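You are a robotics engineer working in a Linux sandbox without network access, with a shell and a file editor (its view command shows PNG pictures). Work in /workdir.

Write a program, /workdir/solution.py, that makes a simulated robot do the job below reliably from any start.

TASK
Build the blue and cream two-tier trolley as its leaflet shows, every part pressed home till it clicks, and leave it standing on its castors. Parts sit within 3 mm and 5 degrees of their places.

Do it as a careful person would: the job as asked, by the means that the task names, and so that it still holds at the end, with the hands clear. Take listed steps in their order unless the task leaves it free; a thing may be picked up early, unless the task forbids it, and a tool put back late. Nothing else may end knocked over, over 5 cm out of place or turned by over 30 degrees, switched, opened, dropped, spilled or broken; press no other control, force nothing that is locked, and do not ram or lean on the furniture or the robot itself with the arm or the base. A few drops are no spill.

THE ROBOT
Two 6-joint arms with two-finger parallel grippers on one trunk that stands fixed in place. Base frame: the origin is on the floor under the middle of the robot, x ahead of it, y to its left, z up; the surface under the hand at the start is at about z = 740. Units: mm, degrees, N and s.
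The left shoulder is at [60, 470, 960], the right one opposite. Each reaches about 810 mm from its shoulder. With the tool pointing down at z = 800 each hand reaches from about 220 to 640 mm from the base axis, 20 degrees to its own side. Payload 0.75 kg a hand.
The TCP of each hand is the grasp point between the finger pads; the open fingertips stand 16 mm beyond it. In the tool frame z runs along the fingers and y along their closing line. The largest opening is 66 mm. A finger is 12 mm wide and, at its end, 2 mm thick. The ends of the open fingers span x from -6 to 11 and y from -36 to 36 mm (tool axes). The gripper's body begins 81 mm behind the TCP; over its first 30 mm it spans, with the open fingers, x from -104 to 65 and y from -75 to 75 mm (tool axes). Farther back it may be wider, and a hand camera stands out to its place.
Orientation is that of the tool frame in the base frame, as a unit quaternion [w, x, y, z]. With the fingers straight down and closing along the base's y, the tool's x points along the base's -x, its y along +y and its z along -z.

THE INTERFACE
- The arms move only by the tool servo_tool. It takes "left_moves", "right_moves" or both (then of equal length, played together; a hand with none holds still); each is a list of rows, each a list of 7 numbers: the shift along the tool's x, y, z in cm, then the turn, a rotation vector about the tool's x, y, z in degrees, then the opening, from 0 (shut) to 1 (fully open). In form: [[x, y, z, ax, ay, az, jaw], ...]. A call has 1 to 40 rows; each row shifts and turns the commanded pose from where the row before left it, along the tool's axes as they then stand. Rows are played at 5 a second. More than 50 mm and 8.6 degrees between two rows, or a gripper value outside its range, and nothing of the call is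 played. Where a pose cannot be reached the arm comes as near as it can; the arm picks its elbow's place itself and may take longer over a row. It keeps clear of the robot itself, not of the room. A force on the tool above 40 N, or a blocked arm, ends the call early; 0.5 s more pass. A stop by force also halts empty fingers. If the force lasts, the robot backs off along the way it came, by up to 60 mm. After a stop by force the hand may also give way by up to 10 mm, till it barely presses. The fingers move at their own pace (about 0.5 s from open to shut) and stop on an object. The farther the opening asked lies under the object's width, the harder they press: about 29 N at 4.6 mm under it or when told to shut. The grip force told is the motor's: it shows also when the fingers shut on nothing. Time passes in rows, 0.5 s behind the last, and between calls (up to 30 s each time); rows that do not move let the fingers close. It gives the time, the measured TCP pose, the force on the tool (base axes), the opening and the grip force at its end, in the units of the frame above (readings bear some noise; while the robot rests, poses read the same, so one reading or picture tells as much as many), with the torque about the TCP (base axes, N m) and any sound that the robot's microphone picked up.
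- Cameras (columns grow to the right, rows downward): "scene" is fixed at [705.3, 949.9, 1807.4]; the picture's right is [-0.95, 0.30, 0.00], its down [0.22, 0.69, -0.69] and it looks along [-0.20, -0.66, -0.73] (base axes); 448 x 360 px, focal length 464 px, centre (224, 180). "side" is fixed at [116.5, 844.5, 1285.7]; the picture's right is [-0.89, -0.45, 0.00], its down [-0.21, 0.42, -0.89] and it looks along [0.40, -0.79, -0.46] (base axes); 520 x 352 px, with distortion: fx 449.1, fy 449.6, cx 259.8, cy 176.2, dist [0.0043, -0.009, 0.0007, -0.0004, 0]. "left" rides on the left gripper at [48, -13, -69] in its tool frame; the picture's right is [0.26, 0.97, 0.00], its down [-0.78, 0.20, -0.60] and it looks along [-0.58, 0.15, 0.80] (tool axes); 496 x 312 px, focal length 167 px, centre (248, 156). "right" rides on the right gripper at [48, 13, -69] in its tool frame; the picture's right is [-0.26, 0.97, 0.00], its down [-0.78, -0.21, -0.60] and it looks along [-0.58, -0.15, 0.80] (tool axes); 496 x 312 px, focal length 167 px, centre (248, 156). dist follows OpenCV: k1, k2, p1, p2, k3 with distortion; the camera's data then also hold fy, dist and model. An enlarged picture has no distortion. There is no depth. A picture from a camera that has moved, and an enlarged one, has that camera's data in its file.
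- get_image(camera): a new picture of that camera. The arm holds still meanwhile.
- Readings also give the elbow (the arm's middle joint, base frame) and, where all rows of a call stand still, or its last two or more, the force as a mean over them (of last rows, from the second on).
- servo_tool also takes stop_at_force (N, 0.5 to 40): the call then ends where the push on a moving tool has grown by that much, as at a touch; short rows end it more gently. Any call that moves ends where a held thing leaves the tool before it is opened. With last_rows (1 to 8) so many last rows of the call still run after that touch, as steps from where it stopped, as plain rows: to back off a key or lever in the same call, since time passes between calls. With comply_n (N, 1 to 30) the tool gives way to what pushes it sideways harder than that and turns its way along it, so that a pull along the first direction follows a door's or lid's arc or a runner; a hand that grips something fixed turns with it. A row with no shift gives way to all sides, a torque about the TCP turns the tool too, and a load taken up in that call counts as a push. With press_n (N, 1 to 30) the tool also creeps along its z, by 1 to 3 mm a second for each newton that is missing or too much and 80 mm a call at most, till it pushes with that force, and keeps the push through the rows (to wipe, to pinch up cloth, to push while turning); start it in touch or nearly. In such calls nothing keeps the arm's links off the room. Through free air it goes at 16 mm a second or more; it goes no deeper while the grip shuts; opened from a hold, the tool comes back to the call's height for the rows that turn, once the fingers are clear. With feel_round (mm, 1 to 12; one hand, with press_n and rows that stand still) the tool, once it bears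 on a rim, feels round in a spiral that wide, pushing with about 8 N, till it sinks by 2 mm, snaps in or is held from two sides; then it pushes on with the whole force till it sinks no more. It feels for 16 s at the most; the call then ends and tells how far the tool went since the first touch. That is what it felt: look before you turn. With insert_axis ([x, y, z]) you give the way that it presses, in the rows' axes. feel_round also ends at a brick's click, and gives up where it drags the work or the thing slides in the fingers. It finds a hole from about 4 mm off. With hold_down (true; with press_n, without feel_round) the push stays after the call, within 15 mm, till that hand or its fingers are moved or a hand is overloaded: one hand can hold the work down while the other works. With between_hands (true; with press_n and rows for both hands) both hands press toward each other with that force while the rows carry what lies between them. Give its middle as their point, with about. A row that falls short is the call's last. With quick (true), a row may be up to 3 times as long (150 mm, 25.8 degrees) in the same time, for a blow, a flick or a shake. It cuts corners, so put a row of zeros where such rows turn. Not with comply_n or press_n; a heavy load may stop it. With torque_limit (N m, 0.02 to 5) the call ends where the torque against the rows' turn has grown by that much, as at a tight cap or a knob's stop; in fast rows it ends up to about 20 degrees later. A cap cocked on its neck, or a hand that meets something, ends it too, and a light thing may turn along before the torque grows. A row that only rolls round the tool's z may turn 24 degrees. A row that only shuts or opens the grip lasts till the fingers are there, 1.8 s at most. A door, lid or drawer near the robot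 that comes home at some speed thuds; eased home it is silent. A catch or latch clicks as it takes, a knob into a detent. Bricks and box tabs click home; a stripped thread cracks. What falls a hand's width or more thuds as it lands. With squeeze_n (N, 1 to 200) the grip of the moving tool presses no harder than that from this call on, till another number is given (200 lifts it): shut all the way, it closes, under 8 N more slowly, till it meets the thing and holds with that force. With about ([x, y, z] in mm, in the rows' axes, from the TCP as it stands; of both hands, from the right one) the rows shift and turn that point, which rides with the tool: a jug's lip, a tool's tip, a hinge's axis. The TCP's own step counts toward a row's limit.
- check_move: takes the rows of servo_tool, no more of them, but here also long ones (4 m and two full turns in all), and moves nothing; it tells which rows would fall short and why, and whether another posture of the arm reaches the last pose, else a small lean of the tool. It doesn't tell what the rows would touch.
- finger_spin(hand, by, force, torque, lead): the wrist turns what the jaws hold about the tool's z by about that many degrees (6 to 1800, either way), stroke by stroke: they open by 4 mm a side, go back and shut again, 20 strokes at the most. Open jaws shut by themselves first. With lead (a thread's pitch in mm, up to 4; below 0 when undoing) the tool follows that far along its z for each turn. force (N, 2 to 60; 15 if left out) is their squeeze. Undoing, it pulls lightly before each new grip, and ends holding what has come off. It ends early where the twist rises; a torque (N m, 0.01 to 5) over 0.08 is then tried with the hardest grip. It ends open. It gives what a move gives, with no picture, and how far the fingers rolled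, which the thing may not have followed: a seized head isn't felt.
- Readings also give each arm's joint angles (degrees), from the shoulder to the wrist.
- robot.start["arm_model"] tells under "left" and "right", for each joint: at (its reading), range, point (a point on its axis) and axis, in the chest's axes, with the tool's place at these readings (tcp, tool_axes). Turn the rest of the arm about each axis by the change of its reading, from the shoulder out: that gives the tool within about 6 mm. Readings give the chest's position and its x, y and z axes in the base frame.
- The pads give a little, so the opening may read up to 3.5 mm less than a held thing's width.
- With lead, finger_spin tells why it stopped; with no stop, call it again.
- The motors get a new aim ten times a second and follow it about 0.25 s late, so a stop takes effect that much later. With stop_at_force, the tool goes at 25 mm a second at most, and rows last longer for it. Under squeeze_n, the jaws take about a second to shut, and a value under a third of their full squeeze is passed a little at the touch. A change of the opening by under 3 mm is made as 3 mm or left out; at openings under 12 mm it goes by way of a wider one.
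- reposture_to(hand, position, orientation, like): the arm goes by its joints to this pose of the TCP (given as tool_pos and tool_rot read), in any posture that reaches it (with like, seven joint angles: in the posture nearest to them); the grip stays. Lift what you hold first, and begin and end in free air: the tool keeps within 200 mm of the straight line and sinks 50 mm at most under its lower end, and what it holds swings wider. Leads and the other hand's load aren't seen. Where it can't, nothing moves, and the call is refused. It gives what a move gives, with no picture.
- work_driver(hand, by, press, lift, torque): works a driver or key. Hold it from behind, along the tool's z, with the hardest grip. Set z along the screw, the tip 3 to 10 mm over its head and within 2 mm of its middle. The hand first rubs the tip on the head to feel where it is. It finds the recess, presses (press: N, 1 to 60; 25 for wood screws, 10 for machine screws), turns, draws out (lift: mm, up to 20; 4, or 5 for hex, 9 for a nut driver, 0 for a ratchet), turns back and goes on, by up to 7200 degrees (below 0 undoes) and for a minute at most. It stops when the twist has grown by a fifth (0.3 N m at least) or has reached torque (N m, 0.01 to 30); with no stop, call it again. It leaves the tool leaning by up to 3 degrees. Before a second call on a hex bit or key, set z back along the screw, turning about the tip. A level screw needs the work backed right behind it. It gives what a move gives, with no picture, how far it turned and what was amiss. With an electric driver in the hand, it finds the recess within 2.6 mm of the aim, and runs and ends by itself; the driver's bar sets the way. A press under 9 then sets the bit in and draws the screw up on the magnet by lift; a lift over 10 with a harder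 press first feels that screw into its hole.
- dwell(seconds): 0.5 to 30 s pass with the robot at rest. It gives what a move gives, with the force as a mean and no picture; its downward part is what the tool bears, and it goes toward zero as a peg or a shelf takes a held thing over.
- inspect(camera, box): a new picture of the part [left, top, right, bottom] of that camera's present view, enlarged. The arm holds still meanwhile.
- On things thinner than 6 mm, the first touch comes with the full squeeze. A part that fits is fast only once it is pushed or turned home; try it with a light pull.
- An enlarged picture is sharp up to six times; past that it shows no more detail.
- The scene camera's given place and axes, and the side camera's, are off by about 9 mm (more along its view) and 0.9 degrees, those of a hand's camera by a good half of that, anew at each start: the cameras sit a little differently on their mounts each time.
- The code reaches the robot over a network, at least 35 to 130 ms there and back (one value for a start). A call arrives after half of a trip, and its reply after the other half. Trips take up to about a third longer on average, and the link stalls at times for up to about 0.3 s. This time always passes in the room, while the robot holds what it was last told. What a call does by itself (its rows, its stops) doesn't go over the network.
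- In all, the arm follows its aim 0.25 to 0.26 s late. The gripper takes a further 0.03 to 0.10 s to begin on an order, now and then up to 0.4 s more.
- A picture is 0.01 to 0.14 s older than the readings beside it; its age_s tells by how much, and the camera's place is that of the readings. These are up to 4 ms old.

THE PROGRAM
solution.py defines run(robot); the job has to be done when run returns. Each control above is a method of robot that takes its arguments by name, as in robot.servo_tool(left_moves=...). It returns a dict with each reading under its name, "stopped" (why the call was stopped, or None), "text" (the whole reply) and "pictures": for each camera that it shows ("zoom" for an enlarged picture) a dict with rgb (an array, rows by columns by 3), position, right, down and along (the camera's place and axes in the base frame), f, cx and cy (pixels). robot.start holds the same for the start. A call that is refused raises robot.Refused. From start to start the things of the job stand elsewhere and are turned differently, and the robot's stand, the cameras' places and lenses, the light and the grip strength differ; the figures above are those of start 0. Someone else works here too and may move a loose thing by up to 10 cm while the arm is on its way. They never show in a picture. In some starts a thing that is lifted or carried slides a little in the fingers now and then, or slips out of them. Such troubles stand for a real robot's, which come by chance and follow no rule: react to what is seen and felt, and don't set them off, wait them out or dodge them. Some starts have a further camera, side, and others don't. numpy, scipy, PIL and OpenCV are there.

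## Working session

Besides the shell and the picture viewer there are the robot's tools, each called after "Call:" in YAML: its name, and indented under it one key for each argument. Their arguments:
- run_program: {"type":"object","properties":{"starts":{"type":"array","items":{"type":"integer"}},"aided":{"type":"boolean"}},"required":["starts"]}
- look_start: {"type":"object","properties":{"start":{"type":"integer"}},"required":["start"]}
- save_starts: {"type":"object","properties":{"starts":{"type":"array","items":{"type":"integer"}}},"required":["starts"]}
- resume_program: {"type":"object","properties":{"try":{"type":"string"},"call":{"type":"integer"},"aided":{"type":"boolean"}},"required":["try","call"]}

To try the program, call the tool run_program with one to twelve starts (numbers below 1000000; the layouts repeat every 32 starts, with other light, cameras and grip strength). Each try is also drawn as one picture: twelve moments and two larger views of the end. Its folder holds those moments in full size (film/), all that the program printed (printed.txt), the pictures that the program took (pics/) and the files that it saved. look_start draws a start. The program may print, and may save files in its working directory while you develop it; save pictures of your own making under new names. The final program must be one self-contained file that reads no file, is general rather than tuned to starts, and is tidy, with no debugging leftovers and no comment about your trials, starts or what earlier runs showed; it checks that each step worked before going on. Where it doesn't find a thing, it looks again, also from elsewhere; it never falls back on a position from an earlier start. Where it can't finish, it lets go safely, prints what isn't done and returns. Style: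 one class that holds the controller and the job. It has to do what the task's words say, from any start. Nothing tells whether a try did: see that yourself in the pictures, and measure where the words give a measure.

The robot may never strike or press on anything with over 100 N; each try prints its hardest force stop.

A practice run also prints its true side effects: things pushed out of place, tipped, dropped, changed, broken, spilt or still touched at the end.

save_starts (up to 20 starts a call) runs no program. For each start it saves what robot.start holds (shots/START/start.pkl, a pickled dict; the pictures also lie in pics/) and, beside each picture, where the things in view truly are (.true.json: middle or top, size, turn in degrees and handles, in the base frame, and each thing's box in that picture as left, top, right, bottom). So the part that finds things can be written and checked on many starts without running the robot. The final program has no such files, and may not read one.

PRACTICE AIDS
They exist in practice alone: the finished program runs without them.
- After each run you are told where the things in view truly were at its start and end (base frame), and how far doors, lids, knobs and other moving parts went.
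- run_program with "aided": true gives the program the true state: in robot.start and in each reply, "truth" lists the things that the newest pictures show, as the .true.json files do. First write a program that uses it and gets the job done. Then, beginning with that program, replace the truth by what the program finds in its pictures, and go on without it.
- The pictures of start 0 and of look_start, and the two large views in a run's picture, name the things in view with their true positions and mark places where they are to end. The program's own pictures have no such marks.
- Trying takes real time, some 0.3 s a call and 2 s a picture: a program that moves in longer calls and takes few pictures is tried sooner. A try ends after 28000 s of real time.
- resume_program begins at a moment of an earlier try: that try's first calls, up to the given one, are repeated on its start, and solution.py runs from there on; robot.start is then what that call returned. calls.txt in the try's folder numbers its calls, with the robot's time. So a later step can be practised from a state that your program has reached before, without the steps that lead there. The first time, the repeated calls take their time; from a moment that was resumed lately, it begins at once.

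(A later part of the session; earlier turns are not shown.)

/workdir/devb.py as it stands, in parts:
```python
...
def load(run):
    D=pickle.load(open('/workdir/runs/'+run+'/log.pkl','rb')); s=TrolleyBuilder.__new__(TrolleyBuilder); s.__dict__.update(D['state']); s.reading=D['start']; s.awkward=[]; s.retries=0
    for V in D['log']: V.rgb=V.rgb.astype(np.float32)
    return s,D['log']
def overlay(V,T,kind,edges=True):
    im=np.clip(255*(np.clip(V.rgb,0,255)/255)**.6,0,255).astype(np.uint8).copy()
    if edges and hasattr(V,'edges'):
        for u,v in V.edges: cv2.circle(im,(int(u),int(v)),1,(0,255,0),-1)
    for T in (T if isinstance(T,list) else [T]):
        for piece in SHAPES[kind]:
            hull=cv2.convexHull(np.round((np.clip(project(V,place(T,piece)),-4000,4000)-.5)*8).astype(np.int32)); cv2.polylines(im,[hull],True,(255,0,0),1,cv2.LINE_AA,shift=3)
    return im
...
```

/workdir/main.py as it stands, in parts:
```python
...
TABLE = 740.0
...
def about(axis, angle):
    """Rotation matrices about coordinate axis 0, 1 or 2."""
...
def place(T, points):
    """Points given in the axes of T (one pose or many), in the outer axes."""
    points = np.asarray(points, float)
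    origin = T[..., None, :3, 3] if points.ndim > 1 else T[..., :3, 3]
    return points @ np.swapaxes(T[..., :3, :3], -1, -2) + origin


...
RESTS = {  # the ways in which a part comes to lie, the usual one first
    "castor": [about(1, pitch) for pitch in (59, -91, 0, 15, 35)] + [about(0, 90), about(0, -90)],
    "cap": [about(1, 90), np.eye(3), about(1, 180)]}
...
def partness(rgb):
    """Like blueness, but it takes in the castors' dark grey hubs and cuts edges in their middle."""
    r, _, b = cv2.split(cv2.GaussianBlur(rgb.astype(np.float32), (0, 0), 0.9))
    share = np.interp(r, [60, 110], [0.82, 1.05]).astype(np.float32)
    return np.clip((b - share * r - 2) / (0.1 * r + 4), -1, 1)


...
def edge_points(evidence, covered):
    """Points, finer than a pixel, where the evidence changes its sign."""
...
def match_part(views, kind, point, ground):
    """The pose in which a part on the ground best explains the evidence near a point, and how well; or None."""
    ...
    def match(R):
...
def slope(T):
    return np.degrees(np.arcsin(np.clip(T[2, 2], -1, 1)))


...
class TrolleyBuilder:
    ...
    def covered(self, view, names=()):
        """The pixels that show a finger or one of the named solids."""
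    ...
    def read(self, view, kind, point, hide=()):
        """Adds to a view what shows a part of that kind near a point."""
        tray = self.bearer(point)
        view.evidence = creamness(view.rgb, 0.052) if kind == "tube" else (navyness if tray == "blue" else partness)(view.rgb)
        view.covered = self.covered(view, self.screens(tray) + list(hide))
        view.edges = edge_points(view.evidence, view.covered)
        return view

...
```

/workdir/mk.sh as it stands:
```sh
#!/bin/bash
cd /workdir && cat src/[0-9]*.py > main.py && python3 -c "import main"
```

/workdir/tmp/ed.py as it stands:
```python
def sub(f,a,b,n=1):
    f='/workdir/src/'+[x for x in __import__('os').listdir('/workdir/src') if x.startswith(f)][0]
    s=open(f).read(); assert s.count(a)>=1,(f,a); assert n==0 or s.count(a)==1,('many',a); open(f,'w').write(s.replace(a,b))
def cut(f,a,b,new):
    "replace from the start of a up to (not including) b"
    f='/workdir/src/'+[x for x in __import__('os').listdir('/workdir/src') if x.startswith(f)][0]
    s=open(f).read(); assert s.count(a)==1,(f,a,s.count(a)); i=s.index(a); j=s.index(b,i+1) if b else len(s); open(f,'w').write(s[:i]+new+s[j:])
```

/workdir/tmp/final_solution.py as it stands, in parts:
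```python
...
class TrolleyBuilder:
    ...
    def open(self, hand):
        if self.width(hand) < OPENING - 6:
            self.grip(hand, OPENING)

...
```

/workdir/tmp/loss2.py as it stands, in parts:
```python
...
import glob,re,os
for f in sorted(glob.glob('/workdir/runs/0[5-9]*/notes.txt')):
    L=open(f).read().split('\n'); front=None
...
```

```bash
cd /workdir && sed -n 1,420p src/70_handle.py
```

```text
    # ------------------------------------------------------------ taking and leaving

    def holds(self, hand):
        """Whether the fingers stand as far apart as their hold should keep them."""
        hold = self.arms[hand].hold
        return hold is not None and HOLDS[hold][1] < self.width(hand) < HOLDS[hold][2]

    def laden(self, hand):
        """Whether the shut fingers have anything at all between them."""
        return self.arms[hand].hold is not None and self.width(hand) > HOLDS["wall"][1]

    def carry(self, hand, posture):
        self.expect(self.travel(hand, posture) and self.laden(hand), f"the {hand} hand lost its load or met something")

    def set_out(self, way, hold):
        """Opens the fingers for a hold and goes to the beginning of a planned way."""
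        self.expect(way, f"a {hold} can't be reached")
        self.grip(way.hand, HOLDS[hold][0])
        self.expect(self.travel(way.hand, way.q[0]), "the arm met something")

    def close_in(self, goals, hold):
        """Takes one or both hands to their goals and shuts them."""
        for hand, T in goals.items():
            self.expect(self.settle(hand, T, PAD, 0.6), "the fingers met something")
        self.grip(list(goals), 0, GENTLE.get(hold, 200))
        for hand in goals:
            self.arms[hand].hold = hold
        self.note("took", hold, [self.width(hand) for hand in goals])
        self.expect(all(map(self.holds, goals)), f"the fingers missed the {hold}")

    def let_go(self, hands, back=45):
        """Opens the fingers of a hand, or of both, a little and draws them back."""
        hands = [hands] if hands in HANDS else hands
        if self.arms[hands[0]].hold:
            self.grip(hands, min(max(HOLDS[self.arms[hands[0]].hold][0], self.width(hands[0]) + 12), OPENING))
        for arm in map(self.arms.get, hands):
            arm.hold, arm.inside, arm.escape, arm.load = None, None, None, NO_LOAD
        self.glide({hand: self.pose(hand) @ shift(-Z * back) for hand in hands})

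    def plan_grasp(self, hand, name, hold, then=None, margin=0):
        """The best way to take a part; then may list ways, in poses of the part, of which one is to follow."""
        tray = self.bearer(self.parts[name].point)
        poses, cost, inside = grasps(hold, self.parts[name].T, self.ground(tray))
        cost = cost + sum(100 for point, failed in self.misses if failed == hold and norm(point - self.parts[name].point) < 6)
        inside = np.broadcast_to(inside, poses.shape)
        if then is not None:
            cost = cost + self.effort(hand, then @ inv(inside)[:, None, None]).min(1)
            cost += np.maximum(30 + 50 * inside[:, 2, 2], 0)
        if then is not None and hold == "cap":  # level fingers would land on the rim before the cap is home
            cost += np.interp(inside[:, 2, 2], [-0.4, -0.16], [0, 30], right=np.inf)
        way = self.plan(hand, approach(poses), cost, margin, opening=HOLDS[hold][0], ignore=[name, tray, "arm"],
                        more=tray and self.trays[tray][2, 2] > 0 and tray_walls(self.trays[tray]))
        if way:
            way.hold, way.inside = hold, inside[way.index]
        return way

    def best_grasp(self, name, holds, taker, **then):
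        """The best way for either hand, rather the taker, to take a part by one of the holds; or None.

        If there is no free way, the fingers may brush the part's neighbours; more so once it has been found out of reach.
        """
        for margin in (0, -3) + (-7,) * bool(self.retries or self.awkwardness(name)):
            ways = [way for hand in HANDS for hold in holds if (way := self.plan_grasp(hand, name, hold, then.get(hand), margin))]
            self.note("grasps", self.parts[name].point, taker, [(way.hand, way.hold, int(way.cost)) for way in ways])
            if ways:
                for way in ways:
                    to_pass = way.hand != taker and bool(self.relays)
                    way.cost += 150 * (way.hand != taker) + (-30 if to_pass else 30) * (way.hold == "stem")
                return min(ways, key=lambda way: way.cost)
        return None

    def keep_grip(self, hand, goal, inside):
        """Notes how a part lies in the fingers, which were meant to be at the goal and have centred it."""
        miss = inv(self.pose(hand)) @ goal
        self.arms[hand].inside = frame(about(1, rotvec(miss[:3, :3])[1]), miss[:3, 3] * [1, 0, 1]) @ inside

    def keep_load(self, hand):
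        """Makes what a hand holds count in its need for room."""
        arm = self.arms[hand]
        self.expect(self.holds(hand), f"the load slipped out of the {hand} hand")
        spheres = np.array(LOADS.get(arm.hold, LOADS.get(KINDS.get(arm.hold))))
        arm.load = np.c_[place(arm.inside, spheres[:, :3]), spheres[:, 3]]

    def take(self, name, way):
        """Picks up a part by a planned way, if a last look shows it where it was."""
        hand, part = way.hand, self.parts[name]
        self.park(OTHER[hand])
        self.set_out(way, way.hold)
        view = self.read(self.picture(hand, part.point, 90), part.kind, part.point)
        view.evidence[view.covered], view.covered = 0.35, view.covered & False  # what is hidden is taken on trust
        self.note("last look", part.kind, agreement([view], part.T, part.kind), support([view], part.T, part.kind), way.cost, way.q[-1])
        self.expect(agreement([view], part.T, part.kind) > 0.3, f"the {part.kind} has moved")
        self.misses.append((part.point, way.hold))
        self.close_in({hand: way.poses[-1]}, way.hold)
        self.keep_grip(hand, way.poses[-1], way.inside)
        self.forget(name)
        self.lift(hand)
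        self.misses.pop()

    def lift(self, hand):
        """Raises a part from the table: straight up or, where something overhangs it, back along the tool."""
        def tightness(T):
            return np.clip(4 - self.room(hand, self.inverse(hand, between(tool, T, 6)), ignore=["table", "arm"]), 0, 30).sum()

        tool = self.pose(hand)
        self.keep_load(hand)
        ends = [shift(Z * up) @ tool @ shift(-Z * back) for up, back in ((55, 0), (25, 40), (3, 60))]
        self.note("lift", [int(tightness(T)) for T in ends])
        self.glide({hand: min(ends, key=tightness)})
        self.keep_load(hand)

    def watch(self, hand):
        """Has the other hand measure how a part has come to lie in the fingers. False if it isn't to be made out."""
        arm, tool = self.arms[hand], self.pose(hand)
        T, kind = tool @ arm.inside, KINDS[arm.hold]
        side = tool[:3, 1] * np.sign(tool[:3, 1] @ (self.arms[OTHER[hand]].shoulder - T[:3, 3]))
        direction = unit((side + (0.4 if kind == "tube" else 1.5) * tool[:3, 2]) * [1, 1, 0]) + 0.6 * Z
        views = self.look_round(kind == "tube", OTHER[hand], tool[:3, 3], 220, direction=direction, ignore=self.trays)
        for view in views:
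            view.covered = self.covered(view)
            slide, moved = slipped(view, T, tool @ shift(PAD / 2))
            self.note("slide", slide, rotvec((inv(tool) @ moved @ inv(arm.inside))[:3, :3]))
            T = moved if abs(slide) > 15 or norm(moved[:3, 2] - T[:3, 2]) > 0.12 else T
        views += self.look_round(2, OTHER[hand], place(T, Z * 8), 180, 80, direction=direction, ignore=self.trays)
        self.park(OTHER[hand])
        if views:
            for view in views:
                view.covered = self.covered(view)
            if kind == "tube":
                T, score = track_tube(views, T, tool @ shift(PAD / 2))
            else:
                T, score = track(views, T, kind, frame(T[:3, :3].T @ tool[:3, :3]))
            self.note("watch", kind, len(views), score, (inv(tool) @ T)[:3, 3] - arm.inside[:3, 3], rotvec((inv(tool) @ T @ inv(arm.inside))[:3, :3]))
            for view in views: view.tube, view.was, view.kind = T, tool @ arm.inside, kind  # note
            if score < 0.28:
                return False
            arm.inside = inv(tool) @ T
            self.keep_load(hand)
        return True

    def receive(self, hand, hold, grips, extra):
        """Shuts a hand on the part that the other holds out. True if it has the part as planned."""
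        def part():
            return self.pose(OTHER[hand]) @ self.arms[OTHER[hand]].inside

        self.grip(hand, HOLDS[hold][0])
        way = self.plan(hand, approach(part() @ grips, (90, 0)), extra, ignore=["arm"])
        self.expect(way and self.travel(hand, way.q[0]), "the hands can't meet")
        grip = grips[way.index]
        self.settle(hand, part() @ grip @ shift(-Z * 30), PAD, 1.5)
        self.settle(hand, part() @ grip, PAD, 0.6)
        self.note("taker", way.cost, way.q[-1], place(inv(self.pose(hand)) @ part() @ grip, PAD) - PAD)
        if norm(place(self.pose(hand), PAD) - place(part() @ grip, PAD)) > 3:
            return False
        self.grip(hand, 0)
        self.arms[hand].hold = hold
        self.note("handed", self.width(hand), place(inv(self.pose(hand)) @ part() @ grip, PAD) - PAD, rotvec((inv(self.pose(hand)) @ part() @ grip)[:3, :3]))
        if not self.holds(hand) or self.width(hand) < self.width(OTHER[hand]) - 1:  # it has caught only a tube's flank
            return False
        self.keep_grip(hand, part() @ grip, inv(grip))
        return True

    def hand_over(self, giver, hold, grips, extra, turns):
        """Passes a part to the other hand, well in over the table.

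        The grips are tool poses in the part's axes, each with an extra cost; turns are ways to hold the part out.
        """
        taker = OTHER[giver]
        x, y, index = grid(max(self.front, 250) + np.array([80, 130, 180]), (-80, 0, 80), range(len(turns)))
        meetings = frame(turns[index.astype(int)], np.c_[x, y, 0 * x + TABLE + 170])
        cost = (self.effort(taker, approach(meetings[:, None] @ grips, (90, 0))) + extra).min(1)
        cost += np.abs(y) / 20 + (x.max() - x) / 15
        self.park(taker)
        way = self.plan(giver, meetings[:, None] @ inv(self.arms[giver].inside), cost, margin=15, ignore=["arm"])
        self.expect(way, "the hands can't meet")
        self.note("meet", meetings[way.index][:3, 3], meetings[way.index][:3, 2], way.cost, way.q[-1])
        self.carry(giver, way.q[0])
        for _ in range(3):
            if self.receive(taker, hold, grips, extra):
                self.let_go(giver, 80)
                return self.keep_load(taker)
            self.let_go(taker, 80)
            self.expect(self.watch(giver), "a part isn't where it was in the fingers")
        raise RuntimeError("a part could not be handed over")

    def clearance(self, points, ignore=()):
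        """How far points on the table are from the nearest solid."""
        return np.min([box_distance(solid, points + Z * up) for name, solid in self.solids.items()
                       for up in (3, 20, 50) if name not in ignore], 0)

    def free_places(self, hand, taker, kind, away):
        """Frames on the table where one hand may lay a part for the taker to get, and their costs."""
        half, pitch, along = LYING[kind]
        spots = self.spots[norm(self.spots - self.arms[hand].shoulder) < 720]
        if away:
            spots = spots[~self.crowding(spots, 75)]
        free = np.minimum(self.clearance(spots), self.inland(spots) - 20)
        worth = (np.minimum(free, 70) - norm(spots - self.pose(hand)[:3, 3]) / 30
                 - np.maximum(norm(spots - self.arms[taker].shoulder) - 540, 0) / 3
                 - np.maximum(norm(spots - self.arms[hand].shoulder) - 560, 0) / 5
                 - sum(np.maximum(50 - norm(spots - point), 0) for point in self.relays))
        spot, yaw = grid(np.argsort(-worth)[:120:3], range(0, 360, 20)).astype(int)
        places = frame(about(2, yaw), spots[spot])
        line = place(places, np.outer(np.linspace(-half, half, 7), X))
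        off_table = cKDTree(self.spots).query(line)[0].max(1) > 40
        cost = np.interp(self.clearance(line).min(1), [0, 12, 30], [400, 54, 0]) + 300 * off_table - worth[spot]
        again = places[:, None] @ fingers(pitch, np.array([0, 180]), [along, 0, 6])
        q = self.inverse(taker, again.reshape(-1, 4, 4), self.home(taker))
        roomy = self.room(taker, q, 26, NO_LOAD, ["arm", "table"]) > 6
        return places, cost + np.minimum(np.where(roomy, strain(q), np.inf).reshape(-1, 2).min(1), 100)

    def lay_down(self, hand, taker, away=False):
        """Lays a held part on a free place where the taker can get it well. Returns the hand that let it go.

        If asked, the taker's own hand lays it away from the trolley's site. A castor for which the hands
        find no common place goes from hand to hand, or is laid where it can first be taken by its stem.
        """
        arm, kind = self.arms[hand], KINDS[self.arms[hand].hold]
        places, cost = self.free_places(hand, taker, kind, away and hand == taker)
        moves, extra = lowering(arm.hold, arm.inside)
        ways = (places[:, None, None] @ moves @ inv(arm.inside)).reshape(-1, *moves.shape[1:])
        way = self.plan(hand, ways, (cost[:, None] + extra).ravel(), opening=HOLDS[arm.hold][0], load=NO_LOAD)
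        if kind == "castor" and hand != taker and (not way or way.cost > 95 or arm.hold == "stem" and len(self.relays) > 1):
            if arm.hold != "stem":
                return self.lay_down(hand, hand)
            self.pass_castor(hand)
            return self.lay_down(taker, taker, away)
        self.expect(way, "there is no free place on the table")
        spot = places[way.index // len(extra)] @ shift(Z * TUBE_HEIGHTS[1]) @ turn(1, 90)
        self.note("lay", spot[:3, 3], heading(spot[:3, 2]), way.cost, way.q[-1])
        self.carry(hand, way.q[0])
        self.settle(hand, way.poses[1], tolerance=1.5)
        self.follow({hand: np.concatenate([between(a, b, 3) for a, b in zip(way.poses[1:], way.poses[2:])])})
        self.let_go(hand)
        self.relays.append(spot[:3, 3])
        self.register(kind, spot[:3, 3], spot @ shift(-MIDDLE[kind]) if kind == "tube" else None)
        return hand

    def shifting_holds(self, part):
        if part.kind == "cap":
            return ["cap", "lump"]
        holds = ["wheel"] * int(abs(part.T[2, 1]) < 0.6 and len(self.relays) % 4 < 3) + ["stem"] * int(slope(part.T) < 40)
        return holds + ["disc"] * int(abs(part.T[2, 1]) >= 0.6) or ["wheel"]

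    def shift_part(self, name, taker, away=False):
        """Moves a castor or cap as lay_down does, or else a neighbour that hems it in. None if nothing can be reached."""
        point = self.parts[name].point
        near = sorted((norm(self.parts[other].point - point), other) for other in self.measured())
        for apart, name in (pair for pair in near if pair[0] < 90):
            taker = self.nearer(point) if apart else taker
            if way := self.best_grasp(name, self.shifting_holds(self.parts[name]), taker):
                break
        else:
            self.awkward.append(point)
            return None
        self.take(name, way)
        return self.lay_down(way.hand, taker, away)

    # ------------------------------------------------------------ pressing parts home

    def push(self, goals, point, forces):
        """Presses ever harder down on a point of one tool or both, which are to end at the goals.

        True if something clicked.
        """
        snaps, loads, aims = self.snaps, {}, {}
        for hand, T in goals.items():
            q = self.joints(hand)
            self.swing(hand, q)
            loads[hand], aims[hand] = torques(q + self.arms[hand].offsets, point, -Z), place(T, point)
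        for force in forces:
            commands = {}
            for hand, T in goals.items():
                q = self.inverse(hand, frame(T[:3, :3], aims[hand]) @ shift(-point))
                commands[hand] = [command_for(q, np.clip(loads[hand] / 0.08, -1, 1), force * loads[hand])]
            if np.isnan(list(commands.values())).any() or any(self.arms[hand].command is None for hand in goals):
                break
            self.play(commands)
            misses = np.array([place(self.pose(hand), point) - place(T, point) for hand, T in goals.items()])
            aims = {hand: aims[hand] - 0.6 * miss * [1, 1, 0] for hand, miss in zip(goals, misses)}
            self.note("push", force, [0, 0], *misses, [self.reading[hand + "_ft_force"] for hand in goals])
            if self.snaps > snaps or misses[:, 2].min() < -5 or norm(misses[:, :2]).max() > 10:
                break
        for hand in goals:
            self.swing(hand, self.joints(hand))
        return self.snaps > snaps

    def press(self, points, forces):
        """Presses ever harder down on a point of the top tray for each hand, with shut fingers."""
        goals = {}
        self.park(*HANDS)
        for hand, point in points.items():
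            yaw, tilt, roll = grid(range(0, 360, 20), range(0, 61, 10), (0, 90, 180, 270))
            poses = frame(pointing(yaw, tilt, roll), point) @ shift(-PAD)
            way = self.plan(hand, shift(np.outer([60, 10], Z)) @ poses[:, None], tilt / 3 + 10 * (roll % 180 == 0), 3,
                            opening=0, ignore=self.trolley(), more=tray_walls(self.trays["cream"]))
            self.expect(way, "a place to press can't be reached")
            self.note("press", tilt[way.index], roll[way.index], way.cost, way.q[-1])
            self.grip(hand, 0)
            self.expect(self.travel(hand, way.q[0]) and self.settle(hand, way.poses[1], PAD, 1), "the hand met something")
            goals[hand] = poses[way.index]
        self.glide(goals, 3)
        self.push({hand: shift(-2 * Z) @ T for hand, T in goals.items()}, PAD, forces)
        self.glide({hand: shift(Z * 60) @ self.pose(hand) for hand in goals})

    def recheck(self, name, hand):
        """Has a hand measure a tray again, and parks it."""
        self.expect(self.locate_tray(name, self.trays[name], hand), f"the {name} tray is not to be seen")
        self.park(hand)

    def socket(self, kind, corner):
        """The mouth of the socket for a part."""
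        return place(self.trays[FITTED[kind][0]], SOCKETS[corner] + Z * TRAY[2] * (kind != "castor"))

    def hook_ways(self, hand, kind, corner, yaws):
        """Poses of a part on its way into a socket, from above it to home, for each yaw and way to lean.

        It leans along the arm, which is stiff that way and gives way sideways.
        """
        along, up, lean, _ = np.r_[[HOOKS[kind][0] + [0, 30, 0, 0]], HOOKS[kind], [[0, -SEAT[kind], 0, 0]]].T
        mouth, ways = self.socket(kind, corner), []
        toward = unit((self.arms[hand].shoulder - mouth) * [1, 1, 0])
        for ahead in (toward,) if kind == "castor" else (toward, -toward):
            path = frame(rot(np.outer(lean, np.cross(Z, ahead))), mouth + np.outer(along, ahead) + np.outer(up, Z))
            ways.append(path @ turn(2, yaws)[:, None])
        return np.concatenate(ways)

    def plan_insertion(self, hand, kind, ways, inside, cost=0):
        return self.plan(hand, ways[:, [0, 1, 8, 11, -1]] @ inv(inside), cost, margin=0 if kind == "tube" else -2,
                         opening=HOLDS["hood" if kind == "castor" else kind][0], load=NO_LOAD)

    def unjam(self, hand):
        """Lets a castor that is wedged deep in its socket stand free, grips it anew and pushes again."""
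        for _ in range(2):
            self.note("unjam", self.width(hand))
            self.grip(hand, self.width(hand) + 10)
            self.grip(hand, 0)
            if self.push({hand: shift(-2 * Z) @ self.pose(hand)}, self.arms[hand].inside[:3, 3], (16, 24, 32)):
                return

    def stands_in(self, hand, kind, corner):
        """Whether a held part's peg is in its socket, by a new look at the tray."""
        self.recheck(FITTED[kind][0], OTHER[hand])
        gone = place(self.pose(hand), self.arms[hand].inside[:3, 3]) - self.socket(kind, corner)
        self.note("stands in", gone)
        return norm(gone[:2]) < 7 and gone[2] < -ENTERED[kind]

    def insert(self, hand, kind, corner, yaws=YAWS):
        """Hooks the leaning part's low edge into a socket that faces up, rights the part and presses it home.

        A cap that goes in without a click is left standing there, to be pressed from above.
        """
        arm, tray = self.arms[hand], FITTED[kind][0]
        for attempt in range(3 if kind == "cap" else 6):
            self.park(OTHER[hand])
            ways = self.hook_ways(hand, kind, corner, yaws)
            cost = 22 * (np.arange(len(ways)) >= len(yaws)) + 8 * attempt * self.random.random(len(ways))
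            way = self.plan_insertion(hand, kind, ways, arm.inside, cost)
            self.expect(way, f"a {kind}'s socket can't be reached")
            self.note("insert", kind, corner, way.index, way.cost, way.q[-1])
            self.carry(hand, way.q[0])
            self.expect(self.locate_tray(tray, self.trays[tray], OTHER[hand]), f"the {tray} tray is not to be seen")
            self.expect(kind == "castor" or self.astray(self.site) < 60, "the trolley has rolled away")
            planned = arm.inside
            if not self.watch(hand):
                self.glide({hand: shift(Z * 30) @ self.pose(hand)})
                self.expect(self.watch(hand), f"the {kind} isn't where it was in the fingers")
            if norm(place(planned @ inv(arm.inside), -80 * Z) + 80 * Z) > 20:
                continue
            mouth, path = self.socket(kind, corner), self.hook_ways(hand, kind, corner, yaws)[way.index]
            poses, tip, snaps = path @ inv(arm.inside), arm.inside[:3, 3], self.snaps
            self.expect(self.settle(hand, poses[1], tip, 0.7) and self.holds(hand), f"the {kind} slipped or met something")
            self.follow({hand: poses[2:-1]}, np.outer(HOOKS[kind][1:, 3], -Z), tip)
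            gone = place(self.pose(hand), tip) - mouth
            self.note("hooked", gone, self.width(hand))
            along = shift(gone * [1, 1, 0])
            if self.snaps == snaps and gone[2] < -ENTERED[kind]:
                self.push({hand: along @ poses[-1]}, tip, PUSHES[kind])
            if self.snaps == snaps and kind == "castor" and gone[2] < -8:
                self.unjam(hand)
            if self.snaps == snaps:
                self.swing(hand, self.joints(hand))
            if self.snaps > snaps or kind == "cap" and self.stands_in(hand, kind, corner):
                self.fitted[kind].add(corner)
                self.relays.clear()
                self.set_tray(tray, along @ self.trays[tray])
                return self.let_go(hand)
            self.glide({hand: shift(Z * (mouth[2] + 35 - place(self.pose(hand), tip)[2])) @ self.pose(hand)}, 5)
        raise RuntimeError(f"a {kind} didn't click")

    # ------------------------------------------------------------ the castors

    def fetch_castor(self, hand):
        """Picks up a castor by its stem, with the wheel hanging down."""
        for _ in range(6):
            name = self.find("castor", hand)
            T = self.parts[name].T
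            way = 20 < slope(T) < 42 and T[2, 0] < -0.7 and self.plan_grasp(hand, name, "stem")
            if way and way.cost < 70 + 30 * len(self.relays):
                return self.take(name, way)
            self.shift_part(name, hand)
        raise RuntimeError("no castor could be taken by its stem")

    def pass_castor(self, giver, extra=0):
        """One hand holds a castor out by its stem, and the other takes it across the hood."""
        yaw, tilt = grid(-SIDE[giver] * np.arange(30, 151, 15), (45, 59))
        self.hand_over(giver, "hood", HOOD_GRIPS, extra + 60 * (1 + HOOD_GRIPS[:, 2, 2]), about(2, yaw) @ about(1, tilt))

    def make_way(self, hand, ways):
        """Measures, and if need be moves, the loose parts that keep the fingers from a castor's ways into its socket."""
        for _ in range(4):
            near = [name for name in self.loose("castor") + self.loose("cap")
                    if box_distance(self.solids[name], ways[0, -1, :3, 3]) < 50]
            if not near or any(self.plan_insertion(hand, "castor", ways, inv(grip)) for grip in HOOD_GRIPS[:2]):
                return
            name = max(near, key=lambda name: (self.parts[name].T is None, self.parts[name].kind == "castor"))
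            known, name = self.parts[name].T is not None, self.examine(name, hand)
            if known and name:
                self.shift_part(name, hand, True)
```

```bash
cd /workdir && sed -n 1,80p devb.py; grep -n "def examine" -A48 src/60_survey.py; grep -n "def measure" -A40 src/60_survey.py
```

```text
import sys,pickle,time,traceback,os
from main import *
np.set_printoptions(precision=2,suppress=True,linewidth=190)
class Spy:
    def __init__(s,robot): s._r=robot; s.start=robot.start; s.Refused=robot.Refused; s.calls=[]; s.truth=None; s.n=0
    def __getattr__(s,n):
        def f(**k):
            s.n+=1
            try: r=getattr(s._r,n)(**k)
            except s.Refused as e: s.n-=1; s.owner.note('REFUSED',n,e,np.array(k.get('like',0))); raise
            if r.get('pictures'): s.truth=r.get('truth')
            if r.get('stopped'): s.owner.note('STOPPED',n,r['stopped'])
            ex=[l for l in r['text'].split('\n') if n not in('get_image','inspect') and not l.startswith(('left','right','chest','t:','truth','stops so far'))]
            if ex: s.owner.note('TEXT',ex)
            return r
        return f
class Dev(TrolleyBuilder):
    def __init__(s,robot):
        spy=Spy(robot); spy.owner=s; s.views=[]; s.plays=[]; s.tag=''; s.out=open('notes.txt','w'); s.t0=time.time()
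        if robot.start['t']>0: spy.start=pickle.load(open('/workdir/shots/0/start.pkl','rb'))
        super().__init__(spy); s.reading=spy.start=robot.start
    def note(s,*a):
        if a[0]=='TROUBLE' and not isinstance(a[1],RuntimeError): a=(*a,traceback.format_exc())
        print('[%d t%.0f v%d]'%(s.robot.n,s.reading['t'],len(s.views)),*[round(float(x),2) if isinstance(x,(float,np.floating)) else x for x in a],file=s.out,flush=True)
    def picture(s,*a,**k):
        V=super().picture(*a,**k); V.truth=s.robot.truth; V.tag=next(n for n in[f.name for f in traceback.extract_stack()[-2::-1]] if n not in('look','look_round','<genexpr>')); V.n=s.robot.n; V.solids=dict(s.solids); s.views.append(V)
        if len(s.views)>75: W=s.views[-75]; W.rgb=np.clip(W.rgb+.5,0,255).astype(np.uint8); [vars(W).pop(k,0) for k in('evidence','covered','edges')]
        return V
    def play(s,commands,**k):
        pre={h:(s.joints(h),s.arms[h].command) for h in commands}; r=super().play(commands,**k)
        for h in commands: s.plays.append((s.robot.n,sys._getframe(2).f_code.co_name+'/'+sys._getframe(3).f_code.co_name,h,*pre[h],np.array(commands[h]),s.joints(h),s.arms[h].sense.copy()))
        return r
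    def state(s): return {k:v for k,v in s.__dict__.items() if k not in('robot','reading','views','out','t0','tag','plays')}
    def save(s):
        pickle.dump(dict(log=[Record(**{**{k:v for k,v in vars(V).items() if k not in('evidence','covered','edges')},'rgb':np.clip(V.rgb+.5,0,255).astype(np.uint8)}) for V in s.views],plays=s.plays,state=s.state(),start=s.robot.start),open('log.pkl','wb'))
        s.note('real %.0f s cpu %.0f s'%(time.time()-s.t0,time.process_time()))
    def mark(s,name): s.note('MARK',name,s.snaps)
def go(robot,job,cls=Dev):
    s=cls(robot)
    try: job(s)
    except Exception: s.note(traceback.format_exc()); print(traceback.format_exc()[-600:])
    finally: s.save()
def castor_truth(L,near):
    c=min((t for t in L if t['name']=='blue castor'),key=lambda t:norm(np.array(t['centre'])-near)); p=np.array(c['centre'])
    sw=min((t for t in L if 'swivel' in t['name']),key=lambda t:norm(np.array(t['pivot'])-p)); wh=[t for t in L if t['name']==sw['name'].replace('swivel','wheel')][0]
    z=unit(sw['axis']); d=np.array(wh['pivot'])-p; z=z*np.sign(z@d); x=unit(np.cross(wh['axis'],z)); x=x*np.sign(x@d)
    R=np.c_[x,np.cross(z,x),z]; return frame(R,(p-9*z+wh['pivot']-R@[8.5,0,36.3])/2)
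def load(run):
    D=pickle.load(open('/workdir/runs/'+run+'/log.pkl','rb')); s=TrolleyBuilder.__new__(TrolleyBuilder); s.__dict__.update(D['state']); s.reading=D['start']; s.awkward=[]; s.retries=0
    for V in D['log']: V.rgb=V.rgb.astype(np.float32)
    return s,D['log']
def overlay(V,T,kind,edges=True):
    im=np.clip(255*(np.clip(V.rgb,0,255)/255)**.6,0,255).astype(np.uint8).copy()
    if edges and hasattr(V,'edges'):
        for u,v in V.edges: cv2.circle(im,(int(u),int(v)),1,(0,255,0),-1)
    for T in (T if isinstance(T,list) else [T]):
        for piece in SHAPES[kind]:
            hull=cv2.convexHull(np.round((np.clip(project(V,place(T,piece)),-4000,4000)-.5)*8).astype(np.int32)); cv2.polylines(im,[hull],True,(255,0,0),1,cv2.LINE_AA,shift=3)
    return im
def resume(s,run,n):
    import glob
    keep=dict(s.solids)
    s.__dict__.update(pickle.load(open(glob.glob('/workdir/runs/%s/state_*_%d.pkl'%(run,n))[0],'rb'))); s.robot.n=n
    for k,v in keep.items(): s.solids.setdefault(k,v)
class Butter(Dev):
    "opens the fingers over the trays, to practise the recovery"
    todo={('castor',1):'blue',('castor',3):'cream',('tube',2):'blue',('cap',3):'cream',('cap',1):'cream'}
    def insert(s,hand,kind,corner,*a):
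        s.todo=dict(s.todo); tray=s.todo.pop((kind,corner),None)
        if tray:
            rng=np.random.default_rng(int(s.reading['t']*1000)); s.park(OTHER[hand])
            for _ in range(20):
                p=place(s.trays[tray],rng.uniform(-1,1,3)*[125,65,0]); p[2]=s.ground(tray)+rng.uniform(45,90)
                R=rot(rng.normal(size=3)*15)@about(2,YAWS)
                way=s.plan(hand,(frame(R,p)@inv(s.arms[hand].inside))[:,None])
                if way and way.cost<60: break
            if way:
                s.carry(hand,way.q[0]); s.note('DROP',kind,tray,p); s.grip(hand,55); s.call('dwell',seconds=1); s.grip(hand,0); raise RuntimeError('dropped for practice')
        return super().insert(hand,kind,corner,*a)
class Skew(Dev):
436:    def examine(self, name, hand):
437-        """Measures a castor or cap and its neighbours, by that hand if it is near enough. Returns as measure does."""
438-        if norm(self.parts[name].point - self.arms[hand].shoulder) > 680:
439-            hand = self.nearer(self.parts[name].point)
440-        self.park(OTHER[hand])
441-        name = self.measure(name, hand)
442-        for other, part in list(self.parts.items()) if name else ():
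443-            if part.T is None and norm(part.point - self.parts[name].point) < 70:
444-                self.measure(other, hand)
445-        return name
446-
447-    def awkwardness(self, name):
448-        """How often a part has been found out of reach where it lies."""
449-        return sum(norm(self.parts[name].point - point) < 15 for point in self.awkward)
450-
451-    def find(self, kind, hand):
452-        """The name of a castor or cap, as near to that hand as there is one, freshly measured."""
453-        def trouble(name):
454-            point = self.parts[name].point
455-            return norm(point - self.arms[hand].shoulder) + 500 * bool(self.bearer(point)) + 1000 * self.awkwardness(name)
456-
457-        for again in range(4):
458-            for _ in range(12):
459-                names = [name for name, part in self.parts.items() if part.kind == kind or again and part.T is None]
460-                if not names:
461-                    break
462-                name = self.examine(min(names, key=trouble), hand)
463-                if name and self.parts[name].kind == kind:
464-                    return name
465-            for name in self.measured() if again else ():
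466-                self.forget(name)
467-            self.find_blue_things(self.scan(again))
468-            if again:
469-                self.search_trays()
470-        raise LookupError(f"no further {kind} is to be found")
471-
472-    def measure_tube(self, name):
473-        """Looks at a tube from above and from both sides. Its new name on the list, or None if it isn't there."""
474-        part, hand = self.parts[name], self.nearer(self.parts[name].point)
475-        self.park(OTHER[hand])
476-        self.open_hand(hand)
477-        views = [self.look(hand, part.point, 250, direction=Z + aside * part.T[:3, 1], ignore=self.solids)
478-                 for aside in (0.7, 0, -0.7)]
479-        views = [self.read(view, "tube", part.point, ["cream"]) for view in views if view]
480-        self.forget(name)
481-        if not views:
482-            return None
483-        fits = [fit_outline(views, part.T @ shift(Y * aside), "tube", [0.3, 10, 10, 10, 0.1, 1], (5, 3, 2, 1.5))
484-                for aside in (0, -6, 6)]
338:    def measured(self):
339-        """The names of the castors and caps on the table whose pose is known."""
340-        return [name for name, part in self.parts.items() if part.kind != "tube" and part.T is not None]
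341-
342-    def survey(self):
343-        """Calibrates the arms and finds everything on the table."""
344-        views = self.calibrate() + self.scan()
345-        self.find_trolley()
346-        self.find_leaflet(views)
347-        self.expect(self.find_cream_tray(views) or self.find_cream_tray(self.scan(1)), "the cream tray is not to be seen")
348-        self.find_table(views)
349-        self.list_tubes(self.find_tubes(views))
350-        self.find_blocks(views)
351-        self.find_blue_things(views)
352-        self.site = self.choose_site()
353-
354-    def take_stock(self):
355-        """Looks where the trolley and the loose parts now are."""
356-        self.find_trolley()
357-        self.park(*HANDS)
358-        if not self.stacked:
359-            self.refind_cream_tray()
360-            self.park(*HANDS)
361-        views = self.scan(1)
362-        self.find_blue_things(views)
363-        self.list_tubes(self.find_tubes(views))
364-
365-    def nearer(self, point):
366-        """The hand whose shoulder is nearer to a point."""
367-        return min(HANDS, key=lambda hand: norm(point - self.arms[hand].shoulder))
368-
369-    def sight_tray(self, name, guess, hand):
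370-        """Yields poses of a tray near the guess, as a hand sees its pattern from up to three sides."""
371-        floor, seen = shift(Z * FLOOR * (guess[2, 2] > 0)), []
372-        while len(seen) < 3 and (view := self.look(hand, guess[:3, 3], 230, ignore=[name, *self.parts], avoid=seen)):
373-            seen.append(view)
374-            found = find_pattern(view, guess @ floor)
375-            if found and len(found.points) > 35 and found.lead > 1:
376-                self.note("tray", name, len(found.points), found.T[:3, 3], found.T[:3, 2], heading(found.T[:3, 0]))
377-                yield found.T @ inv(floor)
378-
--
411:    def measure(self, name, hand):
412-        """Looks closely at a castor or cap. Its new name on the list, or None if nothing is there."""
413-        point = self.parts[name].point
414-        for _ in range(3):
415-            tray = self.bearer(point)
416-            views = (self.look_round(3, hand, point, 160, 120, ignore=[name, tray])
417-                     or self.look_round(3, hand, point, 160, 120, ignore=self.solids))
418-            self.forget(name)
419-            views = [self.read(view, "castor", point, self.measured()) for view in views]
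420-            matches = [match_part(views, kind, point, self.ground(tray))
421-                       for kind in RESTS if views and len(self.fitted[kind]) < 4]
422-            matches = [found for found in matches if found and box_distance(self.solids["blue"], found.point) > 0]
423-            if not matches:
424-                return None
425-            best = max(matches, key=lambda found: (found.sure, found.area))
426-            self.note("examine", best.kind, best.sure, best.merit, best.point, best.T[:3, 2], best.T[:3, 1])
427-            name, point = self.register(best.kind, best.point, best.T if best.sure else None), best.point
428-            if best.sure:
429-                self.find_blue_things(views, tray)
430-                return name
431-            if box_distance(self.solids["blue"], point) < 25:  # it may be the edge of the tray, if that has moved
432-                self.locate_tray(self.top(), self.trays[self.top()], hand)
433-        self.forget(name)
434-        return None
435-
436-    def examine(self, name, hand):
437-        """Measures a castor or cap and its neighbours, by that hand if it is near enough. Returns as measure does."""
438-        if norm(self.parts[name].point - self.arms[hand].shoulder) > 680:
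439-            hand = self.nearer(self.parts[name].point)
440-        self.park(OTHER[hand])
441-        name = self.measure(name, hand)
442-        for other, part in list(self.parts.items()) if name else ():
443-            if part.T is None and norm(part.point - self.parts[name].point) < 70:
444-                self.measure(other, hand)
445-        return name
446-
447-    def awkwardness(self, name):
448-        """How often a part has been found out of reach where it lies."""
449-        return sum(norm(self.parts[name].point - point) < 15 for point in self.awkward)
450-
451-    def find(self, kind, hand):
--
472:    def measure_tube(self, name):
473-        """Looks at a tube from above and from both sides. Its new name on the list, or None if it isn't there."""
474-        part, hand = self.parts[name], self.nearer(self.parts[name].point)
475-        self.park(OTHER[hand])
476-        self.open_hand(hand)
477-        views = [self.look(hand, part.point, 250, direction=Z + aside * part.T[:3, 1], ignore=self.solids)
478-                 for aside in (0.7, 0, -0.7)]
479-        views = [self.read(view, "tube", part.point, ["cream"]) for view in views if view]
480-        self.forget(name)
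481-        if not views:
482-            return None
483-        fits = [fit_outline(views, part.T @ shift(Y * aside), "tube", [0.3, 10, 10, 10, 0.1, 1], (5, 3, 2, 1.5))
484-                for aside in (0, -6, 6)]
485-        T = max(fits + [part.T], key=lambda T: agreement(views, T, "tube"))
486-        if agreement(views, T, "tube") < 0.65:
487-            strays = [T for T in self.find_stray_tubes(views) if norm(place(T, MIDDLE["tube"]) - part.point) < 70]
488-            T = max(strays + [T], key=lambda T: agreement(views, T, "tube") - 0.1 * any(T is stray for stray in strays))
489-        self.note("tube fit", agreement(views, T, "tube"), support(views, T, "tube"), place(T, MIDDLE["tube"]), place(T, MIDDLE["tube"]) - part.point, slope(T))
490-        point, inside = place(T, MIDDLE["tube"]), agreement(views, T, "tube")
491-        on_table = point[0] > self.front
492-        return self.register("tube", point, T) if on_table and inside > max(0.4, 0.6 - support(views, T, "tube")) else None
493-
494-    def find_tube(self):
495-        """The name of the loose tube that lies nearest to the trolley's site, freshly measured."""
496-        views = []
497-        for again in range(5):
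498-            for name in sorted(self.loose("tube"), key=lambda name: norm(self.parts[name].point - self.site[:3, 3])):
499-                if name := self.measure_tube(name):
500-                    return name
501-            views += self.scan(again)
502-            self.list_tubes(self.find_tubes(views) + self.find_stray_tubes(views))
503-        raise LookupError("no further tube is to be found")
```

```bash
cd /workdir && grep -n "def read" -A22 src/60_survey.py; cat > tmp/rest.py <<'E'
from devb import *
import main
s,L=load('079_start225')
print(len(L))
rows=[]
for first in (88,91,131,134,137):
    p=np.array([331,-150,755.])
    V=[s.read(L[i],'castor',p,[]) for i in range(first,first+3)]
    out=[]
    for pitch in (105,120,135,150,165,180,-165,-150,-135,-120,-105):
        main.RESTS['castor']=[about(1,pitch)]
        f=match_part(V,'castor',p,TABLE)
        if f: out.append((round(f.merit,2),pitch,f.sure,int(f.area),np.round(place(f.T,Z*9)),round(slope(f.T)),np.round(f.T[2,:3],2),f.T))
    out.sort(key=lambda o:-o[0])
    print(first)
    for o in out[:4]: print('  ',*o[:-1])
    rows.append(np.hstack([overlay(v,out[0][-1],'castor',False) for v in V]))
cv2.imwrite('tmp/o.png',np.vstack(rows[:3])[...,::-1])
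E
./py tmp/rest.py
```

```text
403:    def read(self, view, kind, point, hide=()):
404-        """Adds to a view what shows a part of that kind near a point."""
405-        tray = self.bearer(point)
406-        view.evidence = creamness(view.rgb, 0.052) if kind == "tube" else (navyness if tray == "blue" else partness)(view.rgb)
407-        view.covered = self.covered(view, self.screens(tray) + list(hide))
408-        view.edges = edge_points(view.evidence, view.covered)
409-        return view
410-
411-    def measure(self, name, hand):
412-        """Looks closely at a castor or cap. Its new name on the list, or None if nothing is there."""
413-        point = self.parts[name].point
414-        for _ in range(3):
415-            tray = self.bearer(point)
416-            views = (self.look_round(3, hand, point, 160, 120, ignore=[name, tray])
417-                     or self.look_round(3, hand, point, 160, 120, ignore=self.solids))
418-            self.forget(name)
419-            views = [self.read(view, "castor", point, self.measured()) for view in views]
420-            matches = [match_part(views, kind, point, self.ground(tray))
421-                       for kind in RESTS if views and len(self.fitted[kind]) < 4]
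422-            matches = [found for found in matches if found and box_distance(self.solids["blue"], found.point) > 0]
423-            if not matches:
424-                return None
425-            best = max(matches, key=lambda found: (found.sure, found.area))
1295
88
   1.81 120 True 900 [ 331. -127.  775.] -30 [-0.86  0.   -0.5 ]
   1.74 105 True 798 [ 331. -127.  775.] -30 [-0.87  0.   -0.5 ]
   1.74 135 True 783 [ 331. -127.  775.] -30 [-0.86  0.   -0.5 ]
   1.68 -150 True 851 [ 331. -125.  773.] -61 [ 0.48 -0.01 -0.88]
91
   1.63 120 True 900 [ 331. -127.  775.] -31 [-0.86  0.05 -0.51]
   1.55 105 True 800 [ 331. -127.  775.] -31 [-0.86  0.09 -0.51]
   1.54 135 True 787 [ 331. -127.  775.] -31 [-0.86  0.04 -0.51]
   1.54 -150 True 860 [ 331. -125.  773.] -61 [ 0.48 -0.06 -0.88]
131
   1.83 120 True 934 [ 327. -141.  775.] -30 [-0.87 -0.01 -0.5 ]
   1.77 135 True 872 [ 327. -141.  775.] -30 [-0.87 -0.01 -0.5 ]
   1.75 105 True 799 [ 327. -141.  775.] -30 [-0.87 -0.02 -0.5 ]
   1.69 -150 True 873 [ 327. -140.  773.] -62 [ 0.47  0.02 -0.88]
134
   1.77 120 True 896 [ 327. -141.  774.] -30 [-0.87  0.   -0.49]
   1.71 135 True 827 [ 327. -141.  774.] -30 [-0.87 -0.02 -0.5 ]
   1.7 105 True 762 [ 327. -141.  774.] -30 [-0.87  0.   -0.49]
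   1.66 -150 True 832 [ 327. -140.  773.] -62 [ 0.47  0.02 -0.88]
137
   1.8 120 True 908 [ 327. -141.  775.] -30 [-0.87 -0.02 -0.5 ]
   1.72 105 True 771 [ 327. -141.  775.] -30 [-0.87 -0.01 -0.49]
   1.72 135 True 843 [ 327. -141.  775.] -30 [-0.86 -0.01 -0.5 ]
   1.66 -150 True 837 [ 327. -140.  773.] -62 [ 0.47  0.03 -0.88]
```

View /workdir/tmp/o.png

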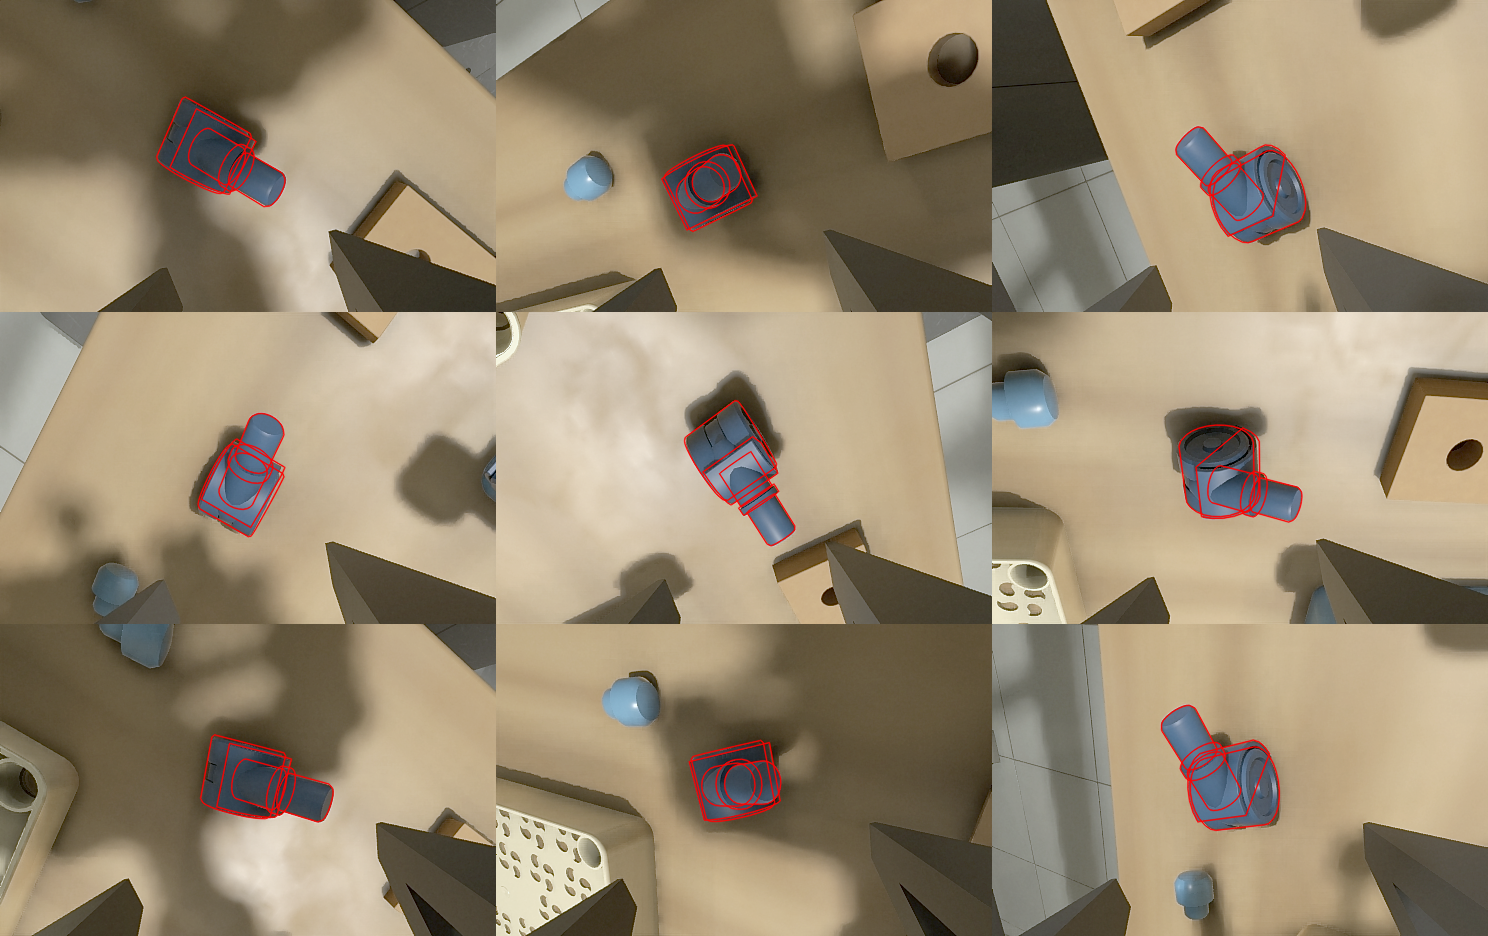

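```bash
cd /workdir && ./py - <<'E'
from ed import *
sub('30','for pitch in (59, -91, 0, 15, 35)]','for pitch in (59, -91, 0, 15, 35, 120, 165, -120, -155)]')
E
./mk.sh; cat > tmp/rest2.py <<'E'
from devb import *
import main,re
new=list(main.RESTS['castor']); old=new[:5]+new[-2:]
for run in sys.argv[1:]:
    s,L=load(run)
    s.fitted={k:set() for k in s.fitted}
    for line in open('/workdir/runs/'+run+'/notes.txt'):
        m=re.match(r'\[\d+ t\d+ v(\d+)\] examine (\w+) (\w+) ([\d.]+) \[([^\]]*)\]',line)
        if not m or int(m[1])>140: continue
        v=int(m[1]); p=np.array(m[5].split(),float)
        V=L[v-3:v]
        for W in V:
            s.solids=W.solids
            W.evidence=partness(W.rgb); W.covered=s.covered(W,['blue','cream']); W.edges=edge_points(W.evidence,W.covered)
        res=[]
        for R in (old,new):
            main.RESTS['castor']=R
            ms=[f for k in RESTS if (f:=match_part(V,k,p,TABLE))]
            b=max(ms,key=lambda f:(f.sure,f.area),default=None)
            res.append((b.kind,b.sure,round(slope(b.T)),np.round(b.point).tolist()) if b else None)
        print(run,v,m[2],m[3],'SAME' if res[0]==res[1] else res,flush=True)
E
(timeout 500 ./py tmp/rest2.py 079_start220 079_start221 079_start223 > tmp/a.txt &  timeout 500 ./py tmp/rest2.py 079_start225 079_start227 079_start226 > tmp/b.txt; wait); cat tmp/a.txt tmp/b.txt | grep -c SAME; cat tmp/a.txt tmp/b.txt | grep -v SAME
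```

```text
83
079_start225 91 castor False [('castor', np.False_, 27, [333.0, -137.0, 755.0]), ('castor', np.True_, -30, [333.0, -141.0, 761.0])]
079_start225 94 castor False [('castor', np.False_, 16, [334.0, -136.0, 756.0]), ('castor', np.True_, -30, [333.0, -140.0, 761.0])]
079_start225 97 castor False [('castor', np.False_, 29, [333.0, -136.0, 756.0]), ('castor', np.True_, -30, [333.0, -140.0, 761.0])]
079_start225 107 castor False [('castor', np.False_, 19, [332.0, -147.0, 757.0]), ('castor', np.True_, -32, [333.0, -151.0, 762.0])]
079_start225 110 castor False [('castor', np.False_, 21, [332.0, -147.0, 755.0]), ('castor', np.True_, -31, [332.0, -151.0, 761.0])]
079_start225 113 castor False [('castor', np.False_, 15, [334.0, -145.0, 756.0]), ('castor', np.True_, -31, [333.0, -150.0, 762.0])]
079_start225 134 castor False [('castor', np.False_, 26, [331.0, -151.0, 755.0]), ('castor', np.True_, -30, [332.0, -154.0, 761.0])]
079_start225 137 castor False [('castor', np.False_, 25, [331.0, -151.0, 755.0]), ('castor', np.True_, -30, [332.0, -154.0, 761.0])]
079_start225 140 castor False [('castor', np.False_, 25, [331.0, -151.0, 755.0]), ('castor', np.True_, -30, [332.0, -154.0, 761.0])]
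```

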